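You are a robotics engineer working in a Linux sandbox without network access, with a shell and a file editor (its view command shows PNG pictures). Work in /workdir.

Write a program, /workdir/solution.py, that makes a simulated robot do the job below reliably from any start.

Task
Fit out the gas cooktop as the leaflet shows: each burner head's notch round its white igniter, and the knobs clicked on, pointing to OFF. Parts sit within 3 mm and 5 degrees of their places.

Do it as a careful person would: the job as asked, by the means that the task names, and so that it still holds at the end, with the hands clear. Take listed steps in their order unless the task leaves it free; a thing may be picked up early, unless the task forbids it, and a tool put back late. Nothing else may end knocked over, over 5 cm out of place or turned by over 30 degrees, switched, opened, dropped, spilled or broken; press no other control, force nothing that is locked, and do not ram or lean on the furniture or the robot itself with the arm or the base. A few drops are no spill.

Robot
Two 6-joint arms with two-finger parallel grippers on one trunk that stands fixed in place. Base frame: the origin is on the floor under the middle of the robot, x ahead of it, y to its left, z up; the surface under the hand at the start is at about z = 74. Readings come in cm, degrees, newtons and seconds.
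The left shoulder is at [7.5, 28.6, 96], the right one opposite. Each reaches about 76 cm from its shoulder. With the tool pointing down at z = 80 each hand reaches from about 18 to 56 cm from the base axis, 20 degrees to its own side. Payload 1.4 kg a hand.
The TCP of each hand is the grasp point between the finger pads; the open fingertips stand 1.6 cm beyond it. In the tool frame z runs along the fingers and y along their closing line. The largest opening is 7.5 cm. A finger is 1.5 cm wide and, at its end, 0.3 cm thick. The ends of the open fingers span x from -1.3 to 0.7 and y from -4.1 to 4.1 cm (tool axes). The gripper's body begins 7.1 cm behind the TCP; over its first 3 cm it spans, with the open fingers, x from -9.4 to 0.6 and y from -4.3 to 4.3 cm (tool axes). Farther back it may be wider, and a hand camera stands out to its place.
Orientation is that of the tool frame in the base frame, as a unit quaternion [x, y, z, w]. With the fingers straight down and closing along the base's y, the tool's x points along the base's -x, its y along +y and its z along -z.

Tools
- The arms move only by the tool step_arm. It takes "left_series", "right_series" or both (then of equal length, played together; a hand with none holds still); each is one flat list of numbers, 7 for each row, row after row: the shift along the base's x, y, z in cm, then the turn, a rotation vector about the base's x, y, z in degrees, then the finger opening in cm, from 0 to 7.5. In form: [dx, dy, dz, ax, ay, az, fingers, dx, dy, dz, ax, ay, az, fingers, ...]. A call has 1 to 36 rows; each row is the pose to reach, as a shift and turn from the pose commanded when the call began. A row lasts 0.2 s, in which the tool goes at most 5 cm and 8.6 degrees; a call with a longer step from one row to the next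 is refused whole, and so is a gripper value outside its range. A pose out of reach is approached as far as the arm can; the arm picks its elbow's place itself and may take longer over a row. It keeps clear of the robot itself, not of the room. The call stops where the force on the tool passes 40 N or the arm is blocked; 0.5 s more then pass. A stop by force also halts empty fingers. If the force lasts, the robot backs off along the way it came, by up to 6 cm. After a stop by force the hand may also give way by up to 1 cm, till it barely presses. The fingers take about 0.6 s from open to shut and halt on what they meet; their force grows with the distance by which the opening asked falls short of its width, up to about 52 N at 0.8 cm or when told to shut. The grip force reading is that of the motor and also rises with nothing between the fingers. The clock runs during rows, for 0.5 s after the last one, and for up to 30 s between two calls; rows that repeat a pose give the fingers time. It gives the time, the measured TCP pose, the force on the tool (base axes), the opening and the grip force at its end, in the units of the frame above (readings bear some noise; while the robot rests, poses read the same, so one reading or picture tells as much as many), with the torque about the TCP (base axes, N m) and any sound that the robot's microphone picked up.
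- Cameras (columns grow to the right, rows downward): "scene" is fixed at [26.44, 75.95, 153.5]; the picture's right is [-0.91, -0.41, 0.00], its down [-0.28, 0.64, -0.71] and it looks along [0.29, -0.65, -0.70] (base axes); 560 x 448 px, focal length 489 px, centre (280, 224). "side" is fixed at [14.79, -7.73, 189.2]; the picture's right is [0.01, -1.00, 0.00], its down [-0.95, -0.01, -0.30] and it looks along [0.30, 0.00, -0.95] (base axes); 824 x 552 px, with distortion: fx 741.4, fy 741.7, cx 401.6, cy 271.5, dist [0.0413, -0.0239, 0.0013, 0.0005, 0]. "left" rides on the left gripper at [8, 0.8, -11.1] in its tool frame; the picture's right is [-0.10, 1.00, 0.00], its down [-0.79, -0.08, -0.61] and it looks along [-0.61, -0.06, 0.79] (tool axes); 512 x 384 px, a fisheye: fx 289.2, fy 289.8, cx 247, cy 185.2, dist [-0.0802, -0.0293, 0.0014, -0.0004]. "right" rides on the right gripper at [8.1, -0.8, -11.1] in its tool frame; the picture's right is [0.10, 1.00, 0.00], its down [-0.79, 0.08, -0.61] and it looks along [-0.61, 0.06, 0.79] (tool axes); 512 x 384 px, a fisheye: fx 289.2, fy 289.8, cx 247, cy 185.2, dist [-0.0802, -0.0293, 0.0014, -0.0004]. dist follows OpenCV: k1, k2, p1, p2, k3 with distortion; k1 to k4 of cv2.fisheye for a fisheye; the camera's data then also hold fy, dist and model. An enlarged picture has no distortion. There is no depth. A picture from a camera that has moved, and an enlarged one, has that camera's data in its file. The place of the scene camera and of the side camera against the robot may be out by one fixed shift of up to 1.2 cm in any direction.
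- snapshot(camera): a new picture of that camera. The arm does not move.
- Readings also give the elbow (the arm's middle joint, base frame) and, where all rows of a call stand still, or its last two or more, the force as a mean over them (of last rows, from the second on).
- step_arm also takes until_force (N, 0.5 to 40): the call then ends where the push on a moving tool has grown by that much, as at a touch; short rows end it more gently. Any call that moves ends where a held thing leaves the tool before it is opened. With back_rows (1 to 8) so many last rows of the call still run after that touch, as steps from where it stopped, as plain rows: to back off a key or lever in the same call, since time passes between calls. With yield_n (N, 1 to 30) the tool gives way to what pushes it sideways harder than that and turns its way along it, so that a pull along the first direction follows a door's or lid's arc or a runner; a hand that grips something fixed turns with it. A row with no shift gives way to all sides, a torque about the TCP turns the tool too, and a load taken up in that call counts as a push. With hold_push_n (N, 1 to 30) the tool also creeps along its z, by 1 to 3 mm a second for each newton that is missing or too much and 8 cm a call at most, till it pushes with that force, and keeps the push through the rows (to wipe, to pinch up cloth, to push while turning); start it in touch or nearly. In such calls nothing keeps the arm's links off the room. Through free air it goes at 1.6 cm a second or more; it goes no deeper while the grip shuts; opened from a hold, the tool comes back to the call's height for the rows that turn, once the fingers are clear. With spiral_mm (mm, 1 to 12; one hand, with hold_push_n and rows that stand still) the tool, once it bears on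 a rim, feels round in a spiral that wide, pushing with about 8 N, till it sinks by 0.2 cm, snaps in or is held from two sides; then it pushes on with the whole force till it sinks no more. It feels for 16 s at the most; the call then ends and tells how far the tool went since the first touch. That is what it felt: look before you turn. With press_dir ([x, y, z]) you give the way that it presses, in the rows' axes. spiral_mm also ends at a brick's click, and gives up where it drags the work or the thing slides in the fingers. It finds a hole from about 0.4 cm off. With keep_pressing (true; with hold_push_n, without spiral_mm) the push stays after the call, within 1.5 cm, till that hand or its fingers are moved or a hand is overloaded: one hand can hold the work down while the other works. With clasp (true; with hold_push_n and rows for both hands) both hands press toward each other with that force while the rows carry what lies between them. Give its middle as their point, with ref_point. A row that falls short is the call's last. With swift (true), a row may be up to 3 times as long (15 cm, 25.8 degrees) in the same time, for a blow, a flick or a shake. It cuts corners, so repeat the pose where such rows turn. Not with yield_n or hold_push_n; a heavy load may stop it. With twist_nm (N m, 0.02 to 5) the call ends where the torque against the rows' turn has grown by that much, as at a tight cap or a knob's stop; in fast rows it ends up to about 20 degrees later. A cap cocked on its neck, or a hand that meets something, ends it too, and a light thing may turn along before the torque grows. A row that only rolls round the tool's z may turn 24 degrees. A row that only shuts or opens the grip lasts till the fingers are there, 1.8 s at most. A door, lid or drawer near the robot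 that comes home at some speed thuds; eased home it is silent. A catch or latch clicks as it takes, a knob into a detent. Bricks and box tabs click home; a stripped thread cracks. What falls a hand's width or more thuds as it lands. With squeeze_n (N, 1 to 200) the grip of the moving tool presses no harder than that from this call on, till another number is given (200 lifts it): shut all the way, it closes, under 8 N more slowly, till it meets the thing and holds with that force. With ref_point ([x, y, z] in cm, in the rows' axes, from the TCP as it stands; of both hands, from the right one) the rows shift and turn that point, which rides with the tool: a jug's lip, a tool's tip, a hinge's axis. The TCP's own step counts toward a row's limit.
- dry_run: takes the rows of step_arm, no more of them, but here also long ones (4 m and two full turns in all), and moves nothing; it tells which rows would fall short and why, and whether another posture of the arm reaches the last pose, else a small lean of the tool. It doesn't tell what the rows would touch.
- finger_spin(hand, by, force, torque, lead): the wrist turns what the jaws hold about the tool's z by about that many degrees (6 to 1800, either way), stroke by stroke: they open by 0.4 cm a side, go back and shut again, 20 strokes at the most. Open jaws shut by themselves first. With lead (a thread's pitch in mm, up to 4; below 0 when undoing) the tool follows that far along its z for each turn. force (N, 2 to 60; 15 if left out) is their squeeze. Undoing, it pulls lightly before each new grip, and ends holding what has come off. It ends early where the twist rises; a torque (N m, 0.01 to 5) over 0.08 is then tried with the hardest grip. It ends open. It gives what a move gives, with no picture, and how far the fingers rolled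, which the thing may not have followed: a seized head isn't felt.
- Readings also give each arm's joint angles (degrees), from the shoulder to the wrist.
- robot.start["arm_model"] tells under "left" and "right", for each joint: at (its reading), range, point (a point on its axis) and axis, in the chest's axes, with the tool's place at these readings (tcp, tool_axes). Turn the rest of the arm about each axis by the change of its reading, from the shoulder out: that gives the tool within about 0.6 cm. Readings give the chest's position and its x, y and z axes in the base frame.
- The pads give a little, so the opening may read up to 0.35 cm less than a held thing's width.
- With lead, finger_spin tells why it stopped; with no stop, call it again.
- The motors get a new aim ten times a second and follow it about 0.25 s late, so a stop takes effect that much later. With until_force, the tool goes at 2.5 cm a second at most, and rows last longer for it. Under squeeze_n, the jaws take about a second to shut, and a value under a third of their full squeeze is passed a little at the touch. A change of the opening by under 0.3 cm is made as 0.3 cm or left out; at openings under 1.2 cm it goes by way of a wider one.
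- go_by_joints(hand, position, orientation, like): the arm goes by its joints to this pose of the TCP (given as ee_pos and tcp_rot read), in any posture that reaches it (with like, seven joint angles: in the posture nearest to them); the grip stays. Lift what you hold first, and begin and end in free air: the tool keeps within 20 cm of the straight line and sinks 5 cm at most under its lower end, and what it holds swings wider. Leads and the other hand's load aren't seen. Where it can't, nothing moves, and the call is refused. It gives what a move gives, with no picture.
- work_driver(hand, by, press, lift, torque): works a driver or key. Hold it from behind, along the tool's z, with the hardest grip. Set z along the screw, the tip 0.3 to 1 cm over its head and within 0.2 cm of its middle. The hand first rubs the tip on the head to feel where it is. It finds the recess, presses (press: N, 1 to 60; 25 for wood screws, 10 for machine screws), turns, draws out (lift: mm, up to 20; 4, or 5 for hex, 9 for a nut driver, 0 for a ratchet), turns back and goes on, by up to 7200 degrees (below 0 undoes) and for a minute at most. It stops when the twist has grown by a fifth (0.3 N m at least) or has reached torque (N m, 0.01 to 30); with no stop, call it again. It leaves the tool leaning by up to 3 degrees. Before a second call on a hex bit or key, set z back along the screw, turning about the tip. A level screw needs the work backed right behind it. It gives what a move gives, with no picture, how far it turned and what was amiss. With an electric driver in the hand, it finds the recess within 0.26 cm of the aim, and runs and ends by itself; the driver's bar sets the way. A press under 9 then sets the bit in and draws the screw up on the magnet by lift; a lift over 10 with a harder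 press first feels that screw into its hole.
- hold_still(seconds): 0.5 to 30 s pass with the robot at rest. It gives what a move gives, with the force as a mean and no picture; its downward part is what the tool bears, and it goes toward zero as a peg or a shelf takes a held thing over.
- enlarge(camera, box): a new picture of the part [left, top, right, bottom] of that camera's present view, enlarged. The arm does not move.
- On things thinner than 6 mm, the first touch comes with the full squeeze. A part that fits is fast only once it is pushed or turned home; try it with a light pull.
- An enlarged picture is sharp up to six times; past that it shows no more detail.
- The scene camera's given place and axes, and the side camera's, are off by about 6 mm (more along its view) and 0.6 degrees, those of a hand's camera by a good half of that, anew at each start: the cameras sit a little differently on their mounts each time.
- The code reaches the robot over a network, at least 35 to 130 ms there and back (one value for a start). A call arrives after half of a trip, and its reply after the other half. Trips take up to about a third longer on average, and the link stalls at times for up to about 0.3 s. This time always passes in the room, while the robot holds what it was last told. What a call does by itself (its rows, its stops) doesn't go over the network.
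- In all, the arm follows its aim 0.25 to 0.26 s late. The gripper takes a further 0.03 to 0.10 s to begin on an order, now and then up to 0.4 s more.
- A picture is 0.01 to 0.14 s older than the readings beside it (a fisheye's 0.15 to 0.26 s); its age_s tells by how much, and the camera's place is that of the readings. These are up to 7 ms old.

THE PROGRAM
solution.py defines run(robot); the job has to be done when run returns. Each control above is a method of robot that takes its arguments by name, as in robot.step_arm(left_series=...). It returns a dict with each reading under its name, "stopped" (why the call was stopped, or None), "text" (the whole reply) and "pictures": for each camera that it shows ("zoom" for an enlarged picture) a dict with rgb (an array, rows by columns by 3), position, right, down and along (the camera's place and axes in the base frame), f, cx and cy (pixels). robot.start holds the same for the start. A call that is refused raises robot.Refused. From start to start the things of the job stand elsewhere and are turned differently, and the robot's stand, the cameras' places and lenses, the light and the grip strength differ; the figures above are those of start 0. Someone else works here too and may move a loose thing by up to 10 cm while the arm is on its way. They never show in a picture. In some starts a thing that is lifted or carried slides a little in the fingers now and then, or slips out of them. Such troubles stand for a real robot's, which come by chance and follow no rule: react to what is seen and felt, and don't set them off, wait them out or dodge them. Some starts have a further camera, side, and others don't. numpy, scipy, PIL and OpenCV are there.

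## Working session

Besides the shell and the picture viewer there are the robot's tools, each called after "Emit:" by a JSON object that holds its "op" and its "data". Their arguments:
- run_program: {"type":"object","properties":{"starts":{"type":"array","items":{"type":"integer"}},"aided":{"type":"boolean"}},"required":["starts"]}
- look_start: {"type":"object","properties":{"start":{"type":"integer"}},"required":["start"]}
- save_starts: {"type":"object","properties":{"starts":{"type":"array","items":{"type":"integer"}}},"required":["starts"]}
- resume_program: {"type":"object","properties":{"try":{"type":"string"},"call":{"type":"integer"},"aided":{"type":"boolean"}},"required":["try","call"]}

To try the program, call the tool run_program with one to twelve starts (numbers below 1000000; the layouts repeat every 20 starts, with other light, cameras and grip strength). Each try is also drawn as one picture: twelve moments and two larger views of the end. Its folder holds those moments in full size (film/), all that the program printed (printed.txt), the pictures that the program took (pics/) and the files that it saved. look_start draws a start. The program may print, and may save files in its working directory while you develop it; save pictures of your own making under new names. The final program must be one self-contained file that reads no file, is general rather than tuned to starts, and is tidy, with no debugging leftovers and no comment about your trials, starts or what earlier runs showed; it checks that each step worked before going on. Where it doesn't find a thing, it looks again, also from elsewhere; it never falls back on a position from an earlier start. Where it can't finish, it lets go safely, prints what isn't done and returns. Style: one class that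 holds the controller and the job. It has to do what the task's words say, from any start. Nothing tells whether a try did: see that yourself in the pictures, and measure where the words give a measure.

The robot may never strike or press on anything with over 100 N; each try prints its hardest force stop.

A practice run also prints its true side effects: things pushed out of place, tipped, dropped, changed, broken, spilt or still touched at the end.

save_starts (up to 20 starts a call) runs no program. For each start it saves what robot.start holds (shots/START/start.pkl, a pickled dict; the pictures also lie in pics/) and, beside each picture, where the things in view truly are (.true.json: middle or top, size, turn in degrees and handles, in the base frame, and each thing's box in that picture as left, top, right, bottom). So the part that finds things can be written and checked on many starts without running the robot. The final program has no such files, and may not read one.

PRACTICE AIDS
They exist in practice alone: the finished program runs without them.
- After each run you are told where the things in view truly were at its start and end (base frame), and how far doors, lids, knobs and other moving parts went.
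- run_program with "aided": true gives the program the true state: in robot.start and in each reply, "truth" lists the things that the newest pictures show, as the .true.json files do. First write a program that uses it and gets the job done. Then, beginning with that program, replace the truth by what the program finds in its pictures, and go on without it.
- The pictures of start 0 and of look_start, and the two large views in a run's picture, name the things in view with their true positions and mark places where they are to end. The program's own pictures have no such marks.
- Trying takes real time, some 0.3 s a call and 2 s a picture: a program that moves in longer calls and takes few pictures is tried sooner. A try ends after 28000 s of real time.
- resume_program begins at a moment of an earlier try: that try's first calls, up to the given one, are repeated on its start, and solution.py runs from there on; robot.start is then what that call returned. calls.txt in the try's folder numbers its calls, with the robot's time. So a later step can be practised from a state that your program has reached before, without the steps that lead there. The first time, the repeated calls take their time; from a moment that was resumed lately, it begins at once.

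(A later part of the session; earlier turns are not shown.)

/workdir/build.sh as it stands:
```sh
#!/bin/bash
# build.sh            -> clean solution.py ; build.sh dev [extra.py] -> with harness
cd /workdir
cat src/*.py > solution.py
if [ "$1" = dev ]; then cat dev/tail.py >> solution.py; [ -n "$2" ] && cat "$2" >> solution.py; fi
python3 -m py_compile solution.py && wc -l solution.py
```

```bash
cd /workdir && sed -n 252,625p solution.py
```

```text
# ---------------------------------------------------------------------------------------------
# Fitting shapes to pictures
# ---------------------------------------------------------------------------------------------

YAWS = np.arange(0, 360, 2.0)
CLEAR = 0.5    # the share of its edges by which a thing is seen beyond doubt
ALIKE = 0.33   # the likeness by which a thing is known that lies any way up


def camera_frame(picture):
    axes = np.column_stack([picture["right"], picture["down"], picture["along"]])
    return pose(picture["position"], Rotation.from_matrix(axes).as_matrix())


def make_view(picture, frame, screens=()):
    """Prepare an undistorted picture for fitting; screens are (shape, pose) pairs in the way."""
    rgb = np.asarray(picture["rgb"])
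    return SimpleNamespace(rgb=rgb, frame=frame, f=picture["f"], size=np.array(rgb.shape[1::-1]),
                           centre=np.array([picture["cx"], picture["cy"]]) - 0.5,
                           screens=list(screens), known=np.zeros(rgb.shape[:2], bool), cache={})


def gradients(view):
    """Colour gradients, in units of the weakest edge worth trusting."""
    if "gradients" not in view.cache:
        tone = view.rgb.astype(np.float32)
        level = cv2.GaussianBlur(tone.mean(2), (0, 0), 6)[..., None] + 20
        tone = cv2.GaussianBlur(tone, (0, 0), 0.8)
        gx, gy = (cv2.Sobel(tone, cv2.CV_32F, *order, scale=1 / 8) / level
                  for order in ((1, 0), (0, 1)))
        grain = np.percentile(np.sqrt((gx * gx + gy * gy).sum(2))[::3, ::3], 40)
        floor = np.float32(max(0.02, 3.5 * grain))
        view.cache["gradients"] = gx / floor, gy / floor
    return view.cache["gradients"]


def project(view, points):
    local = apply(inverse(view.frame), points)
    return local[..., :2] / np.maximum(local[..., 2:], 1e-3) * view.f + view.centre


def sight_lines(view, pixels):
    flat = (np.asarray(pixels, float) - view.centre) / view.f
    rays = np.concatenate([flat, np.ones_like(flat[..., :1])], -1) @ view.frame[:3, :3].T
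    return rays / norm(rays)[..., None]


def along_sight(view, point, height):
    """Where the line of sight through a point reaches a height."""
    eye = view.frame[:3, 3]
    return eye + (point - eye) * (height - eye[2]) / (point[2] - eye[2])


def screened(view, points):
    """Tell for each point whether one of the view's screens hides it."""
    result = np.zeros(len(points), bool)
    for shape, frame in view.screens:
        back = inverse(frame)
        result |= hidden(shape, apply(back, points), apply(back, view.frame[:3, 3]))
    return result


def visible_edges(view, shape, frame, spacing=5.0, border=3):
    """Points and tangents (in the shape's frame) of the edges that the view should show."""
    eye = apply(inverse(frame), view.frame[:3, 3])
    points, tangents = edge_samples(shape, eye, 1 / view.f, spacing)
    placed = apply(frame, points)
    pixels = project(view, placed)
    keep = np.all((pixels > border) & (pixels < view.size - 1 - border), 1)
    keep &= (placed - view.frame[:3, 3]) @ view.frame[:3, 2] > 3
    keep[keep] = ~hidden(shape, points[keep], eye)
    keep[keep] = ~screened(view, placed[keep])
    return points[keep], tangents[keep]


def edge_pixels(view, frame, points, tangents):
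    """Picture positions and unit normals of edge samples."""
    pixels = project(view, apply(frame, points))
    along = project(view, apply(frame, points + 0.01 * tangents)) - pixels
    return pixels, along[:, ::-1] * [1, -1] / np.maximum(norm(along), 1e-9)[:, None]


def edge_rates(view, frame, points, normals):
    """How fast edge samples move along their normals as the shape shifts and turns (in rad)."""
    to_camera = inverse(view.frame) @ frame
    local = apply(to_camera, points)
    slope = np.c_[normals, -np.sum(normals * local[:, :2], 1) / local[:, 2]]
    slope = slope * view.f / local[:, 2:] @ to_camera[:3, :3]
    return np.c_[slope, np.cross(points, slope)]


def edges_along(view, pixels, normals, span):
    """Rightly oriented edges at each pixel within `span` along each normal.

    Gives their exact offsets and how clear they are (0 to 1; 0 where there is none).
    """
    offsets = np.arange(-span - 1, span + 2.0)
    grid = (pixels[:, None] + normals[:, None] * offsets[:, None]).astype(np.float32)
    gx, gy = (cv2.remap(part, grid, None, cv2.INTER_LINEAR) for part in gradients(view))
    nx, ny = normals[:, None, :1], normals[:, None, 1:]
    strength = norm(gx * nx + gy * ny) - 1.2 * norm(gy * nx - gx * ny)
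    before, here, after = strength[:, :-2], strength[:, 1:-1], strength[:, 2:]
    clarity = np.where((here >= before) & (here > after) & (here > 0.3), here / (abs(here) + 1), 0)
    bend = np.minimum(before + after - 2 * here, -1e-6)
    return offsets[1:-1] + np.clip(0.5 * (before - after) / bend, -0.5, 0.5), clarity


def nearest_edges(view, pixels, normals, reach):
    """Offset along each normal to the likeliest edge, and how clear that edge is."""
    offsets, clarity = edges_along(view, pixels, normals, int(np.ceil(2.5 * reach)))
    pick = np.arange(len(pixels)), np.argmax(clarity * np.exp(-0.5 * (offsets / reach) ** 2), 1)
    return offsets[pick], clarity[pick]


def edge_support(view, shape, frame):
    """Pixels and normals of the edge samples that should show, and how well each does (0 to 1)."""
    points, tangents = visible_edges(view, shape, frame)
    if len(points) == 0:
        return np.zeros((0, 2)), np.zeros((0, 2)), np.zeros(0)
    pixels, normals = edge_pixels(view, frame, points, tangents)
    offset, clarity = nearest_edges(view, pixels, normals, 1.0)
    return pixels, normals, np.minimum(1.5 * clarity, 1) * np.exp(-0.5 * (offset / 0.9) ** 2)


def known_edges(view, things, sheet):
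    """A mask of where the view shows the edges of known things, or the print on a sheet."""
    mask = np.zeros(view.size[::-1], np.uint8)
    corners = project(view, apply(sheet.pose, 1.07 * sheet.kind.shape.lines[:4, 0]))
    cv2.fillConvexPoly(mask, np.clip(corners, -1e4, 1e4).astype(np.int32), 1)
    for thing in things:
        points = visible_edges(view, thing.kind.shape, thing.pose, 2.0)[0]
        mask[tuple(np.round(project(view, apply(thing.pose, points)).T[::-1]).astype(int))] = 1
    return cv2.dilate(mask, np.ones((5, 5), np.uint8)) > 0


def likeness(view, shape, frame):
    """How well a pose is borne out: 0 for chance and about 1 at best.

    The outline has to show all round, and the edges within it tell which way up the shape lies.
    Edges of the things that the view knows count for nothing.
    """
    pixels, normals, support = edge_support(view, shape, frame)
    fresh = ~view.known[tuple(np.round(pixels.T[::-1]).astype(int))]
    outline = ConvexHull(project(view, apply(frame, shape.points)))
    beyond = pixels @ outline.equations[:, :2].T + outline.equations[:, 2]
    inside = beyond.max(1) < -1.5
    outward = np.sign(np.sum(normals * outline.equations[beyond.argmax(1), :2], 1))
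    sectors = np.floor(np.arctan2(*normals.T * outward) * 6 / np.pi)
    outer = sum(np.mean(((support - 0.4) * fresh)[~inside & (sectors == sector)])
                for sector in np.unique(sectors[~inside])) / 12
    inner = np.sum((support - 0.25) * fresh * inside) / max(inside.sum(), outline.area / 10)
    return min(outer + inner, 5 * outer)


def deviation(prior, frame):
    away = inverse(prior) @ frame
    return np.r_[away[:3, 3], np.radians(turn_of(away[:3, :3]))]


def stiffness_of(doubt):
    return 1 / np.r_[doubt[:3], np.radians(doubt[3:])] ** 2


def stepped(frame, step):
    return frame @ pose(step[:3], turn(np.degrees(step[3:])))


def refine(view, shape, start, prior, doubt, reaches=(4, 2.5, 1.5, 1.0)):
    """Fit a shape's pose to the nearest edges of a view.

    The fit begins at `start` and is held near `prior` by `doubt`: the expected errors along
    (cm) and about (degrees) the shape's own axes.
    """
    frame, stiffness = start, stiffness_of(doubt)
    for reach in reaches:
        points, tangents = visible_edges(view, shape, frame)
        for _ in range(3 if len(points) else 0):
            pixels, normals = edge_pixels(view, frame, points, tangents)
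            offset, clarity = nearest_edges(view, pixels, normals, reach)
            rates = edge_rates(view, frame, points, normals)
            weight = (clarity / (1 + (offset / (0.6 * reach)) ** 2) / reach) ** 2
            frame = stepped(frame, np.linalg.solve(
                np.diag(stiffness) + rates.T @ (rates * weight[:, None]),
                rates.T @ (weight * offset) - stiffness * deviation(prior, frame)))
    support = edge_support(view, shape, frame)[2]
    return SimpleNamespace(pose=frame, score=support.sum() / max(len(support), 25),
                           count=support.sum())


def settle(view, shape, start, prior, doubt, reach):
    """Search at random, ever more narrowly, among poses that move the edges by `reach` pixels."""
    points, tangents = visible_edges(view, shape, start, 8.0)
    if len(points) < 8:
        return start
    pixels, normals = edge_pixels(view, start, points, tangents)
    rates, stiffness = edge_rates(view, start, points, normals), stiffness_of(doubt)
    span = int(3 * reach)
    support = np.minimum(1.5 * edges_along(view, pixels, normals, span)[1], 1)
    support = np.pad(support, ((0, 0), (1, 1)))
    rows = np.arange(len(points)) * support.shape[1] + span + 1.5
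    random, steps, away = np.random.default_rng(0), np.zeros((1, 6)), deviation(prior, start)
    for size, keep in zip(reach * np.array([1, 0.6, 0.35, 0.2]), (40, 20, 10, 1)):
        slack = max(size / 3.5, 1)
        near = np.max([np.roll(support, by, 1) * np.exp(-0.5 * (by / slack) ** 2)
                       for by in range(-int(2 * slack), int(2 * slack) + 1)], 0).ravel()
        scatter = np.linalg.inv(4 * rates.T @ rates / len(points) / size ** 2 + np.diag(stiffness))
        draws = random.normal(size=(1500, 6)) @ np.linalg.cholesky(scatter).T
        steps = np.vstack([steps, draws + steps[random.integers(len(steps), size=len(draws))]])
        scores = near[(np.clip(steps @ rates.T, -span - 1, span + 1) + rows).astype(int)].mean(1)
        steps = steps[np.argsort(0.002 * (away + steps) ** 2 @ stiffness - scores)[:keep]]
    return stepped(start, steps[0])


def convincing(fit, guess):
    """A weak fit, as of a dark part in shadow, counts only where the part was expected."""
    return fit.score > CLEAR or (fit.score > 0.33 and pose_distance(fit.pose, guess) < 0.5)


def merit(fit):
    """Rewards a fit for the edges that it explains and charges it for those that are missing."""
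    return fit.count * (1 - 0.5 / max(fit.score, 0.01))


def orientation_field(view, shrink):
    """Edge directions in a reduced picture, as doubled-angle vectors; clear edges count alike."""
    if "edges" not in view.cache:
        gx, gy = gradients(view)
        xx, yy, xy = (gx * gx).sum(2), (gy * gy).sum(2), (gx * gy).sum(2)
        angle, strength = np.arctan2(2 * xy, xx - yy) / 2, np.sqrt(xx + yy)
        across = np.dstack([np.cos(angle), np.sin(angle)])
        grid = np.dstack(np.meshgrid(*map(np.arange, view.size))).astype(np.float32)
        flanks = [cv2.remap(strength, grid + side * across, None, cv2.INTER_LINEAR)
                  for side in (1, -1)]
        crest = (strength >= np.maximum(*flanks)) & ~view.known
        view.cache["edges"] = np.dstack([xx - yy, 2 * xy]) * (crest / (xx + yy + 1.5))[..., None]
    if shrink not in view.cache:
        field = cv2.GaussianBlur(view.cache["edges"], (0, 0), 0.8 * shrink) * 2.5 * shrink
        field = field[shrink // 2::shrink, shrink // 2::shrink]
        view.cache[shrink] = field / np.maximum(norm(field), 1)[..., None]
    return view.cache[shrink]


def slide_match(field, pixels, normals, reach, shrink, peaks=1):
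    """Slide edge samples over a field by up to `reach` pixels; give the best (score, shift)."""
    span = int(reach / shrink) + 1
    cells = np.round((pixels - shrink // 2) / shrink).astype(int)
    keep = np.all((cells > -span) & (cells < np.array(field.shape[1::-1]) + span), 1)
    if keep.sum() < 12:
        return []
    cells, normals = cells[keep] + 2 * span, normals[keep]
    low, high = cells.min(0), cells.max(0) + 1
    template = np.zeros((*(high - low)[::-1], 2), np.float32)
    template[cells[:, 1] - low[1], cells[:, 0] - low[0]] = np.c_[
        normals[:, 0] ** 2 - normals[:, 1] ** 2, 2 * normals.prod(1)]
    field = cv2.copyMakeBorder(field, *[2 * span] * 4, cv2.BORDER_CONSTANT)
    window = field[low[1] - span:high[1] + span, low[0] - span:high[0] + span]
    scores = cv2.matchTemplate(window, template, cv2.TM_CCORR) * keep.mean() / np.sum(template ** 2)
    found = []
    for _ in range(peaks):
        _, score, _, place = cv2.minMaxLoc(scores)
        cv2.circle(scores, place, 5, -1.0, -1)
        found.append((score, (np.array(place) - span) * shrink))
    return found


def find(view, shape, guess, doubt, tries=40):
    """Fit a shape that may lie well off the guess: by some 2.5 times the doubt.

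    Outlines of varied distance and orientation are slid over the view; the best are followed up.
    """
    doubt, eye = np.asarray(doubt, float), view.frame[:3, 3]
    sight = apply(guess, shape.middle) - eye
    reach = 2.5 * doubt[:3].max() * view.f / min(norm(sight), 40) + 6
    reach = min(reach, 0.35 * view.size.min())
    shrink = int(np.clip(reach / 20, 2, 5))
    points, tangents = visible_edges(view, shape, guess, 2.0 * shrink, -reach / 2)
    draws = np.random.default_rng(0).normal(size=(tries if len(points) else 0, 6)) * doubt
    field, matches = orientation_field(view, shrink), []
    for draw in draws * np.linspace(0, 1, len(draws))[:, None] ** 0.3 * 1.3:
        frame = guess @ pose(draw[:3], turn(draw[3:]))
        pixels, normals = edge_pixels(view, frame, points, tangents)
        middle = pixels.mean(0)
        for score, shift in slide_match(field, pixels, normals, reach, shrink):
            rotation = swing(*sight_lines(view, [middle, middle + shift]))
            matches.append((score, pose(eye - rotation @ eye, rotation) @ frame))
    starts, outlines = [], []
    for _, frame in sorted(matches, key=lambda match: -match[0]):
        outline = project(view, apply(frame, points))
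        if len(starts) < 7 and all(norm(outline - other).mean() > 2 * shrink for other in outlines):
            starts.append(frame)
            outlines.append(outline)
    fits = []
    for start in starts[:2] + [guess] + starts[2:]:
        start = settle(view, shape, start, guess, doubt, 3 * shrink)
        fits.append(refine(view, shape, start, guess, doubt))
        fits.sort(key=lambda fit: -fit.score)
        if len(fits) > 1 and fits[1].score > max(0.6, fits[0].score - 0.01):
            return fits[0]
    start = settle(view, shape, fits[0].pose, guess, doubt, 4 * shrink)
    return max(fits[0], refine(view, shape, start, guess, doubt), key=lambda fit: fit.score)


def plan_view(view, centre, half_size, scale):
    """Redraw a picture as seen straight down from its camera, at `scale` pixels per cm."""
    eye = view.frame[:3, 3]
    size = int(2 * half_size * scale)
    picture = {"rgb": np.zeros((size, size, 3)), "f": scale * (eye[2] - centre[2]),
               "cx": size / 2 - scale * (centre[0] - eye[0]),
               "cy": size / 2 + scale * (centre[1] - eye[1])}
    plan = make_view(picture, pose(eye, np.diag([1.0, -1.0, -1.0])))
    rays = sight_lines(plan, np.dstack(np.meshgrid(np.arange(size), np.arange(size))))
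    grid = project(view, eye + 100 * rays).astype(np.float32)
    plan.rgb = cv2.remap(view.rgb, grid, None, cv2.INTER_LINEAR, borderMode=cv2.BORDER_REPLICATE)
    return plan


def scan(plan, shape, frames, reach, peaks, streaks=True):
    """The likeliest (score, pose) of a shape within `reach` cm, sideways, of each of some poses.

    Streaks, such as wood grain, pass for a disc seen edge-on unless they are taken out.
    """
    field, matches = orientation_field(plan, 2), []
    if not streaks:
        field = field - cv2.GaussianBlur(field, (0, 0), 6)
    for frame in frames:
        edges = edge_pixels(plan, frame, *visible_edges(plan, shape, frame, 3.0, -plan.size[0]))
        scale = plan.f / (plan.frame[2, 3] - middle_of(shape, frame)[2])
        matches += [(score, shifted(frame, np.r_[shift * [1, -1] / scale, 0]))
                    for score, shift in slide_match(field, *edges, reach * scale, 2, peaks)]
    return matches


def support_all_round(view, shape, frame, points, tangents):
    """For each of YAWS and each edge sample: whether it should show, and how well it does."""
    rotations = Rotation.from_rotvec(YAWS[:, None] * UP, degrees=True).as_matrix()
    eyes = np.repeat(apply(inverse(frame), view.frame[:3, 3]) @ rotations, len(points), 0)
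    shown = ~hidden(shape, np.tile(points, (len(YAWS), 1)), eyes)
    points, tangents = ((vectors @ rotations.transpose(0, 2, 1)).reshape(-1, 3)
                        for vectors in (points, tangents))
    shown &= ~screened(view, apply(frame, points))
    reach = max(1.2, 0.05 * view.f / norm(frame[:3, 3] - view.frame[:3, 3]))
    offset, clarity = nearest_edges(view, *edge_pixels(view, frame, points, tangents), reach)
    support = np.minimum(1.5 * clarity, 1) * np.exp(-0.5 * (offset / reach) ** 2) * shown
    return shown.reshape(len(YAWS), -1), support.reshape(len(YAWS), -1)


def rim_gaps(view, shape, frame):
    """For each of YAWS, the evidence that the rim breaks off where the notch would then be."""
    _, _, radius, z = shape.circles[shape.circles[:, 2] > shape.notch[0]].T
    whole = SimpleNamespace(**{**vars(shape), "notch": None})
    shown, support = support_all_round(view, whole, frame, np.c_[-radius, 0 * z, z],
                                       np.tile([0.0, 1.0, 0.0], (len(z), 1)))
    half = int(np.degrees(np.arcsin(shape.notch[1] / radius.max())) / YAWS[1])
    shown, support = (np.mean([np.roll(each, by, 0) for by in range(1 - half, half)], 0)
                      for each in (shown, support))
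    flanks = np.minimum(*(np.roll(support, side * (2 * half + 1), 0) for side in (1, -1)))
    return 8 * np.sum(0.6 * flanks * shown - support, 1)


def best_yaw(view, shape, frame):
    """Turn a round shape to where its notch or pointer shows; give that pose and the evidence."""
    along = shape.lines[:, 1] - shape.lines[:, 0]
    index, share = spread(norm(along), 0.1, 2)
    points = shape.lines[index, 0] + along[index] * share[:, None]
    shown, support = support_all_round(view, shape, frame, points, along[index])
    evidence = np.sum(support - 0.4 * shown, 1)
    if shape.notch:
        evidence += rim_gaps(view, shape, frame)
    yaw = YAWS[np.argmax(evidence)]
    rival = evidence[np.abs(wrap(YAWS - yaw)) > 30].max()
    return frame @ level_pose((0, 0, 0), yaw), evidence.max() - max(rival, 0)
```

```bash
cd /workdir && sed -n 625,1030p solution.py
```

```text
# ---------------------------------------------------------------------------------------------
# The cooktop, its parts and its surroundings
#
# The cooktop's frame lies on its plate, between the burners, with x to the back and y to the
# left. A part's frame lies at the middle of its foot and is parallel to the cooktop's when the
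# part is in place. Obstacles are upright blocks: rows of x, y, half length, half width, corner
# radius and top.
# ---------------------------------------------------------------------------------------------

TABLE = 74.0
PLATE = 3.6
BURNERS = {"large": (10.0, 0.0), "small": (-10.0, 0.6)}    # y, and by how much its radii are less
STEMS = [(-12.35, 4.5), (-12.35, -4.5)]
FEET = list(itertools.product((7.4, -7.4), repeat=2))


def make_kind(name, shape, width, height, grips, blocks=None, yaws=None, reversible=False):
    """A kind of part.

    grips: (x, y, fingertip height, cost) of the places where the fingers take it.
    yaws: the turns in which it fits its seat; any turn will do if left out.
    reversible: it is the same upside down.
    """
    return SimpleNamespace(name=name, shape=shape, width=width, height=height, grips=grips,
                           yaws=yaws, reversible=reversible, is_round=blocks is None,
                           blocks=np.array(blocks or [(0, 0, 0, 0, width / 2, height)], float))


def head_kind(size):
    less = BURNERS[size][1]
    rim, boss, root, half = 2.8 - less, 2.0 - less, 2.2 - less, 0.45
    mouth = np.sqrt(rim ** 2 - half ** 2)
    notch = [(-mouth, half), (-root, half), (-root, -half), (-mouth, -half)]
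    lines = [((*a, z), (*b, z)) for a, b in zip(notch, notch[1:]) for z in (1, 2)]
    lines += [((*corner, 1), (*corner, 2)) for corner in notch]
    profile = [(0, 0), (0.77, 0), (0.91, 0.14), (0.91, 1), (rim - 0.04, 1), (rim, 1.04),
               (rim, 1.95), (rim - 0.05, 2), (boss, 2), (boss, 2.35), (boss - 0.15, 2.5), (0, 2.5)]
    shape = make_shape([(0, 0, profile)], lines=lines, notch=(root, half))
    return make_kind(size + " burner head", shape, 2 * rim, 2.5, [(0, 0, 0.7, 0)], yaws=[0])


def ring_kind(size):
    rim, bore = np.array([2.7, 2.065]) - BURNERS[size][1]
    profile = [(bore, 0.1), (bore + 0.1, 0), (rim, 0), (rim, 1.25), (rim - 0.05, 1.3),
               (bore + 0.1, 1.3), (bore, 1.2), (bore, 0.1)]
    return make_kind(size + " flame ring", make_shape([(0, 0, profile)]), 2 * rim, 1.3,
                     [(0, 0, 0.3, 0)], reversible=True)


def cap_kind(size):
    rim, plug = np.array([2.85, 2.01]) - BURNERS[size][1]
    profile = [(0, 0), (plug - 0.15, 0), (plug, 0.15), (plug, 0.6), (rim - 0.05, 0.6), (rim, 0.65),
               (rim, 1.2), (rim - 0.2, 1.4), (0, 1.4)]
    return make_kind(size + " burner cap", make_shape([(0, 0, profile)]), 2 * rim, 1.4,
                     [(0, 0, 0.4, 0)])


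def knob_kind():
    profile = [(0, 1.3), (0.37, 1.3), (0.37, 0.13), (0.5, 0), (1.8, 0), (1.8, 1.25), (1.67, 1.39),
               (1.7, 1.45), (1.7, 2.2), (1.5, 2.4), (0, 2.4)]
    pointer = [(x, 0.145 * side, 2.436)
               for x, side in ((0.09, 1), (1.52, 1), (1.52, -1), (0.09, -1))]
    shape = make_shape([(0, 0, profile)], lines=polygon_edges(pointer))
    grips = [(0, 0, 0.35, 0), (0, 0, 1.3, 2), (0.15, 0, 1.65, 6), (0.4, 0, 1.85, 12),
             (0.5, 0, 2, 25)]
    return make_kind("control knob", shape, 3.6, 2.4, grips, yaws=[0])


def grate_kind():
    quarter = [((7.03, -7.77, 1.0), (7.77, 7.77, 1.81)),
               ((7.03, -0.314, 1.81), (7.77, 0.314, 5.69)),
               ((1.84, -0.314, 4.81), (7.77, 0.314, 5.69))]
    boxes = [np.array(box) @ np.round(turn(UP * yaw))
             for box in quarter for yaw in range(0, 360, 90)]
    feet = [(x, y, [(0, 0), (0.3, 0), (0.39, 0.1), (0.39, 1.0)]) for x, y in FEET]
    shape = make_shape(feet, [box_corners(*box) for box in boxes],
                       [edge for box in boxes for edge in box_edges(*box)])
    grips = [(-2.4, 0, 4.55, 0), (-4.6, 0, 4.55, 1.5), (-6.9, 0, 4.3, 4),
             (-4.2, 7.4, 0.65, 9), (-4.2, -7.4, 0.65, 9)]
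    blocks = [(0, 0, 7.8, 7.8, 0, 1.8), (0, 0, 7.8, 0.3, 0, 5.8), (0, 0, 0.3, 7.8, 0, 5.8)]
    return make_kind("burner grate", shape, 0.63, 5.8, grips, blocks, [0, 90, 180, 270])


def cooktop_kind(with_plate):
    """The cooktop; its plate's rounded border helps to find it but would blur a close fit."""
    lathes, lines, blocks = [], [], [(-3, 0, 12.05, 19.95, 0, 0), (-3, 0, 11.5, 19.4, 0, 0.2)]
    cup = [(0.95, 0), (0.95, 0.36), (0.735, 0.36), (0.55, 0.18), (0.55, 0)]
    for y, less in BURNERS.values():
        lathes += [(0, y, [(4 - less, 0.02), (1.99 - less, 0.02), (1.99 - less, 1.05),
                           (1.95 - less, 1.09), (1.17, 1.09), (0.97, 0.89), (0.97, 0.02)]),
                   (less - 2.6, y, [(0.247, 0.02), (0.247, 1.89), (0.14, 2), (0, 2)])]
        lathes += [(x, y + aside, cup) for x, aside in FEET]
        blocks += [(0, y, 0, 0, 2 - less, 1.1), (less - 2.6, y, 0, 0, 0.25, 2)]
    for x, y in STEMS:
        lathes.append((x, y, [(0.36, 0), (0.36, 1.38), (0, 1.38)]))
        lines.append(((x + 0.24, y - 0.26, 1.38), (x + 0.24, y + 0.26, 1.38)))
        lines += polygon_edges([(-10.22, y + 0.43, 0), (-9.47, y, 0), (-10.22, y - 0.43, 0)])
        blocks.append((x, y, 0, 0, 0.4, 1.4))
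    if with_plate:
        lines += polygon_edges([(-15.05, 19.95, 0), (9.05, 19.95, 0), (9.05, -19.95, 0),
                                (-15.05, -19.95, 0)])
    return make_kind("cooktop", make_shape(lathes, lines=lines), 40, 2, [], blocks)


def strip_kind():
    box = (-1.8, -7, 0), (1.8, 7, 1.1)
    lines = box_edges(*box)
    for y in (4.2, -4.2):
        lines += polygon_edges(list(0.98 * RING + [0, y, 1.1]))
    return make_kind("wooden strip", make_shape(solids=[box_corners(*box)], lines=lines), 14, 1.1,
                     [], [(0, 0, 1.8, 7, 0, 1.1)], [0, 180])


def leaflet_kind():
    """The leaflet with the borders of its panels; it leans back from its frame's y axis."""
    slope = turn([0, 30, 0])
    lines = polygon_edges([(0, 21.2, 0), (0, 21.2, 30), (0, -21.2, 30), (0, -21.2, 0)])
    lines += [((0, y, 0.8), (0, y, 27)) for y in np.linspace(-20.25, 20.25, 5)]
    lines += [((0, -20.25, z), (0, 20.25, z)) for z in (0.8, 13.9, 27)]
    steps = [(up * slope[0, 2] + 6, 0, 6, 21.2, 0, (up + 3) * slope[2, 2])
             for up in range(0, 30, 3)]
    return make_kind("leaflet", make_shape(lines=np.array(lines) @ slope.T), 42.4, 26, [], steps)


COOKTOP, COOKTOP_OUTLINE = cooktop_kind(False), cooktop_kind(True)
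COOKTOP_BODY = make_shape(solids=[box_corners((-15, -19.9, -0.5), (9, 19.9, -0.15))])
STRIP, LEAFLET, KNOB, GRATE = strip_kind(), leaflet_kind(), knob_kind(), grate_kind()
HEADS, RINGS, CAPS = ({size: make(size) for size in BURNERS}
                      for make in (head_kind, ring_kind, cap_kind))
ROUND_KINDS = [*HEADS.values(), *RINGS.values(), *CAPS.values(), KNOB]


# ---------------------------------------------------------------------------------------------
# The arms: reach, bulk and grasps
# ---------------------------------------------------------------------------------------------

SIDES = {"left": 1, "right": -1}
UPPER, FORE, WRIST = 26.4, 25.224, 7.4    # lengths of the links
WIDEST = 7.5
HEADINGS = np.arange(0, 360, 10)
TURNS = np.array([level_pose((0, 0, 0), heading) for heading in HEADINGS])
TILTS = np.r_[-36:0:12, 0:66:5]
# Sections of a finger: tool z, its back's x, and its inner and outer face beyond half the opening.
FINGER = np.array([(1.6, -0.79, -0.02, 0.29), (-1.0, -2.88, 0.07, 0.76), (-3.5, -5.24, 0.25, 1.8),
                   (-7.1, -8.6, 0.4, 3.0)])
FINGER_FRONT = 0.62
PALM = (-9.4, -4.8, -20), (1.2, 4.8, -7.1)
HAND_CAMERA = [(x, y, z) for x, z in ((8.4, -10.55), (9.95, -12.5), (8, -14), (6.5, -12.1))
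               for y in (2.2, -2.2)]
CHASSIS = np.array([(3, 0, 14.5, 43, 0, 88, 0)], float)


def shoulder(hand):
    return np.array([6.0, 30.0 * SIDES[hand], 96.0])


def inward_at(hand, frame):
    """The level direction from a pose toward the arm's shoulder."""
    way = (shoulder(hand) - frame[:3, 3]) * [1, 1, 0]
    return way / norm(way)


def tool_pose(position, heading, tilt):
    """The fingers close level and lean from straight down by `tilt`, toward `heading`."""
    return pose(position, turn(UP * heading) @ turn([0, 180 - tilt, 0]))


def arm_plane(hand, frames):
    """The arm's direction, the tool's pitch (rad) along it, and how far out and up the wrist is."""
    along = frames[..., :3, 2]
    pivot = frames[..., :3, 3] - frames[..., :3, :3] @ [4.4, 0, 16.63] - shoulder(hand)
    radius = norm(pivot[..., :2])
    outward = pivot * [1, 1, 0] / radius[..., None]
    pitch = np.arctan2(-along[..., 2], np.sum(along * outward, -1))
    return outward, pitch, radius - 2 - WRIST * np.cos(pitch), pivot[..., 2] + WRIST * np.sin(pitch)


def joint_room(hand, frames):
    """The least distance of any joint from its limit, in degrees; a cm of reach counts as 5."""
    outward, pitch, out, up = arm_plane(hand, frames)
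    across, along, span = frames[..., :3, 0], frames[..., :3, 2], np.hypot(out, up)
    side = np.arcsin(np.clip(np.cross(outward, along)[..., 2], -1, 1))
    bend = np.arccos(np.clip((span ** 2 - UPPER ** 2 - FORE ** 2) / (2 * UPPER * FORE), -1, 1))
    lean = np.arctan2(out, up) - np.arctan2(FORE * np.sin(bend), UPPER + FORE * np.cos(bend))
    unrolled = -np.sin(pitch)[..., None] * outward - np.cos(pitch)[..., None] * UP
    roll = np.arctan2(np.sum(np.cross(unrolled, across) * along, -1), np.sum(unrolled * across, -1))
    near = out + WRIST * np.cos(pitch) - 8
    side, pitch, bend, lean, roll = np.degrees([side, pitch, bend, lean, roll])
    return np.min([5 * (UPPER + FORE - span), 3 * near, 161 - bend, 103 - abs(lean - 15),
                   88 - abs(pitch - lean - bend + 76.24), 88 - abs(side), 118 - abs(roll)], axis=0)


def within_reach(hand, frame):
    """The pose, moved in or out so far that the elbow neither straightens nor folds up."""
    outward, _, out, up = arm_plane(hand, frame)
    least, most = np.sqrt(np.maximum(np.square([11, UPPER + FORE - 0.8]) - up ** 2, 0))
    return shifted(frame, outward * (np.clip(out, least, most) - out))


def finger_points(opening):
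    """Points all over both fingers, in the tool's frame."""
    points = []
    for z in (1.6, 0.8, 0, -1, -2.2, -3.5, -5.2, -7.1):
        back, inner, outer = (np.interp(-z, -FINGER[:, 0], column) for column in FINGER.T[1:])
        points += [(x, side * (opening / 2 + y), z) for side in (1, -1) for y in (inner, outer)
                   for x in np.linspace(back, FINGER_FRONT, int(2 - back / 1.7))]
    points += [(FINGER_FRONT, side * opening / 2, z)
               for side in (1, -1) for z in (-0.35, -0.7, -1.4, -1.8)]
    return np.array(points)


def tips_of(tool):
    """The height of the fingers' lowest point."""
    return apply(tool, finger_points(0))[:, 2].min()


def bulk_points():
    """Points on the gripper's body and camera, in the tool's frame."""
    (back, right, _), (front, left, z) = PALM
    face = itertools.product(np.linspace(back, front, 4), np.linspace(right, left, 4), [z])
    return np.vstack([list(face), box_corners(*PALM), HAND_CAMERA])


def gripper_shape(opening):
    """The gripper as its own camera sees it: the fingers' edges, and what hides the work."""
    lines, solids = [], [box_corners(*PALM)]
    for side in (1, -1):
        def corner(x, y, z):
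            return x, side * (opening / 2 + y), z
        back = [corner(x, inner, z) for z, x, inner, _ in FINGER]
        crest = [corner(FINGER_FRONT, outer, z) for z, _, _, outer in FINGER]
        tip, heel = corner(FINGER_FRONT, -0.04, 1.6), corner(FINGER_FRONT, 0.2, -3)
        outline = [*back[2::-1], tip, *crest[:2], corner(FINGER_FRONT, 1.58, -3)]
        lines += [*zip(outline, outline[1:]), (tip, heel)]
        flank = [corner(x, inner + 0.3, z) for z, x, inner, _ in FINGER]
        front = [corner(FINGER_FRONT, inner, z) for z, _, inner, _ in FINGER]
        solids += [np.array([part[i:i + 2] for part in (back, crest, flank, front)]).reshape(-1, 3)
                   for i in range(3)]
    return make_shape(lines=lines), make_shape(solids=solids)


def outline_points(kind):
    """Points on the underside of a part, in its own frame."""
    if kind.is_round:
        return RING * kind.width / 2
    edge = np.linspace(*kind.shape.corners[[0, -1], 0], 9)
    return np.array([(x, y, 0) for x in edge for y in edge])


def blocks_of(thing):
    """A thing's obstacle blocks in the base frame, each with its yaw as a last column."""
    blocks = np.c_[thing.kind.blocks, np.full(len(thing.kind.blocks), yaw_of(thing.pose))]
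    if lean_of(thing.pose) > 8:
        points = apply(thing.pose, thing.kind.shape.points)
        middle = apply(thing.pose, thing.kind.shape.middle)[:2]
        radius = norm(points[:, :2] - middle).max()
        return np.array([[*middle, 0, 0, radius, points[:, 2].max(), 0]])
    blocks[:, :2] = apply(thing.pose, blocks[:, :3] * [1, 1, 0])[:, :2]
    blocks[:, 5] += thing.pose[2, 3]
    return blocks


def gaps(points, blocks):
    """How far each point is beside and above each block."""
    x, y, half_x, half_y, radius, top, yaw = blocks.T
    dx, dy = points[..., :1] - x, points[..., 1:2] - y
    cos, sin = np.cos(np.radians(yaw)), np.sin(np.radians(yaw))
    beside = np.hypot(np.maximum(abs(dx * cos + dy * sin) - half_x, 0),
                      np.maximum(abs(dy * cos - dx * sin) - half_y, 0)) - radius
    return np.maximum(beside, 0), points[..., 2:] - top


def spread_over(frames, points):
    """The points as carried by each of several frames."""
    return points @ np.swapaxes(frames[..., :3, :3], -1, -2) + frames[..., None, :3, 3]


def clearance(frames, opening, blocks):
    """The room that the gripper has in each pose.

    The fingertips' height is set by sight, so a little room under them is worth a lot.
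    """
    room = []
    for points, worth, loss in ((finger_points(opening), 5, 0), (bulk_points(), 1, 0.5)):
        beside, above = gaps(spread_over(frames, points), blocks)
        room.append(np.hypot(beside, worth * np.maximum(above, 0)).min((-1, -2)) - loss)
    return np.minimum(*room)


def width_in(kind, grasp):
    """A part's width between the jaws: they take it by its rim, or else by its faces."""
    return kind.height if kind.is_round and abs(grasp[2, 1]) > 0.8 else kind.width


def opening_for(kind, grasp=np.eye(4)):
    return float(np.clip(width_in(kind, grasp) + 1.7, 2.8, WIDEST))


def pad_of(tilt):
    """The point between the fingertips that goes to the grip, in the tool's frame."""
    return np.interp(tilt, [-30, 30], [-0.58, 0.42]), 0, 1.6


def grasps_of(kind):
    """Tool poses in the part's frame by grip, heading and tilt, and what speaks against each."""
    frames = np.zeros((len(kind.grips), len(HEADINGS), len(TILTS), 4, 4))
    costs = np.zeros(frames.shape[:3])
    for i, (x, y, height, cost) in enumerate(kind.grips):
        for j, tilt in enumerate(TILTS):
            tool = tool_pose((0, 0, 0), 0, tilt)
            pad = apply(tool, pad_of(tilt))
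            frames[i, :, j] = TURNS @ shifted(tool, [x - pad[0], y, height - tips_of(tool)])
            costs[i, :, j] = cost + ((tilt - 15) / 25) ** 2 + 8 * (tilt < 0)
    if not kind.is_round:
        costs[:, HEADINGS % 90 != 0] = costs[:, :, TILTS < 20] = np.inf
    return frames, costs


def seating_costs(kind):
    """What speaks against a grasp, by heading and tilt, where the part goes into its seat.

    A knob is pressed on from above with the burners in view; a head's igniter is not to be touched.
    """
    heading, tilt = np.meshgrid(abs(wrap(HEADINGS)), TILTS, indexing="ij")
    barred = (tilt < 0) | (bool(kind.shape.notch) & (abs(heading - 90) < 25))
    pressing = 0.8 * np.maximum(tilt - 30, 0) + 0.25 * np.maximum(heading - 80, 0)
    return np.where(barred, np.inf, pressing * (kind is KNOB))


def level_grasps(kind, frame, by_faces):
    """Grasps with level jaws, by the widest rim or the faces, on a round part lying any way up."""
    _, _, radius, z = kind.shape.circles.T
    rim = z[radius > radius.max() - 0.01].mean()
    waist = apply(frame, UP * (kind.height / 2 if by_faces else rim))
    floor = height_span(kind.shape, frame)[0] + 0.25
    tools = []
    for heading, tilt in itertools.product(range(0, 360, 5), range(-40, 56, 5)):
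        tool = tool_pose((0, 0, 0), heading, tilt)
        slant = abs(tool[:3, 1] @ frame[:3, 2])
        if slant > 0.996 if by_faces else slant < 0.06:
            tool = shifted(tool, waist - apply(tool, (0, 0, 1.1)))
            tools.append(shifted(tool, UP * max(0, floor - tips_of(tool))))
    return inverse(frame) @ np.reshape(tools, (-1, 4, 4))


def postures(kind, fallen):
    """The orientations in which to look for a thing that stands upright or may have fallen."""
    if not kind.is_round:
        return [turn(UP * yaw) for yaw in range(0, kind.yaws[1], 6)]
    leans = [18, 35, 62, 90] + ([] if kind.reversible else [120, 145, 165, 180])
    return [np.eye(3)] + [turn(UP * yaw) @ turn([0, lean, 0]) for lean in leans if fallen
                          for yaw in range(0, 360, 24 if lean < 180 else 360)]


def matched(kind, goal, frame):
    """The goal, turned as the part is if its turn does not matter."""
    return goal if kind.yaws else goal @ level_pose((0, 0, 0), yaw_of(inverse(goal) @ frame))


def misfit(kind, frame, goal):
    """The farthest that any point of a part's outline is from where it should be."""
    points = outline_points(kind)
    return norm(apply(frame, points) - apply(goal, points)).max()


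def line_between(start, goal, step=3.0, angle=6.0):
    """Poses that lead straight from one pose to another; the first is left out."""
    shift, rotation = goal[:3, 3] - start[:3, 3], turn_of(goal[:3, :3] @ start[:3, :3].T)
    count = int(max(norm(shift) / step, norm(rotation) / angle)) + 1
    return [blend(start, goal, share) for share in np.arange(1, count + 1) / count]


def arc_between(hand, start, goal):
    """Poses that swing round the arm's base from one pose to another; the first is left out."""
    base, ends, rests = shoulder(hand) * [1, 1, 0], [], []
    for frame in (start, goal):
        x, y, z = frame[:3, 3] - base
        bearing = np.degrees(np.arctan2(y, x))
        heading = bearing + wrap(np.degrees(np.arctan2(-frame[0, 1], frame[1, 1])) - bearing)
        ends.append(np.array([np.hypot(x, y), z, bearing, heading]))
        rests.append(turn(-UP * heading) @ frame[:3, :3])
    change, nod = ends[1] - ends[0], turn_of(rests[1] @ rests[0].T)
    length = norm([*change[:2], np.radians(change[2]) * max(ends[0][0], ends[1][0])])
    count = int(max(length / 3, np.hypot(change[3], norm(nod)) / 6)) + 1
    frames = []
    for share in np.arange(1, count + 1) / count:
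        radius, z, bearing, heading = ends[0] + change * share
        frames.append(pose(base + turn(UP * bearing) @ [radius, 0, z],
                           turn(UP * heading) @ turn(nod * share) @ rests[0]))
    return frames


def lens_pixels(lens, local):
    """Where points, given in a camera's frame, show in its own (distorted) picture."""
    off_axis = np.arctan2(norm(local[:, :2]), local[:, 2])
    k1, k2 = lens.get("dist", (0, 0))[:2]
    radius = np.minimum(off_axis, 1.2)
    radius = radius if lens.get("model") == "fisheye" else np.tan(np.minimum(radius, 0.9))
    radius = radius * (1 + k1 * radius ** 2 + k2 * radius ** 4) * lens["f"]
    return local[:, :2] * (radius / (norm(local[:, :2]) + 1e-9))[:, None] + [lens["cx"], lens["cy"]]


# ---------------------------------------------------------------------------------------------
# The robot and its job
# ---------------------------------------------------------------------------------------------
```

```bash
cd /workdir && python3 - <<'E'
import glob
fs=sorted(glob.glob('src/*.py'))
for i,p in enumerate(fs):
    s=open(p).read().strip('\n')+'\n'
    open(p,'w').write(('\n\n' if i else '')+s)
E
./build.sh && python3 - <<'E'
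import re,ast
s=open('solution.py').read()
L=s.split('\n')
for i,l in enumerate(L):
    if l.startswith('# ----------') and L[i-1]=='':
        print(i+1, repr(L[i-3][:30]), repr(L[i-2]), repr(L[i-1]))
print('triple blanks', len(re.findall(r'\n\n\n\n',s)))
print('classes',[n.name for n in ast.parse(s).body if isinstance(n,ast.ClassDef)])
print('open(',s.count('open('),'truth',s.count('truth'),'print(',s.count('print('))
E
python3 -c "import solution"; python3 -m pyflakes solution.py 2>&1 | head; md5sum solution.py; cp solution.py tmp/final_candidate_1.py
```

```text
2155 solution.py
17 'from scipy.spatial.transform i' '' ''
98 '    return np.asarray(centre) ' '' ''
254 '    return points[keep], tange' '' ''
627 '    return frame @ level_pose(' '' ''
759 'ROUND_KINDS = [*HEADS.values()' '' ''
1029 '    return local[:, :2] * (rad' '' ''
triple blanks 0
classes ['CooktopJob']
open( 0 truth 0 print( 2
python3.13: No module named pyflakes
0f577b719a661e11ccebde2d9ee101f9  solution.py
```

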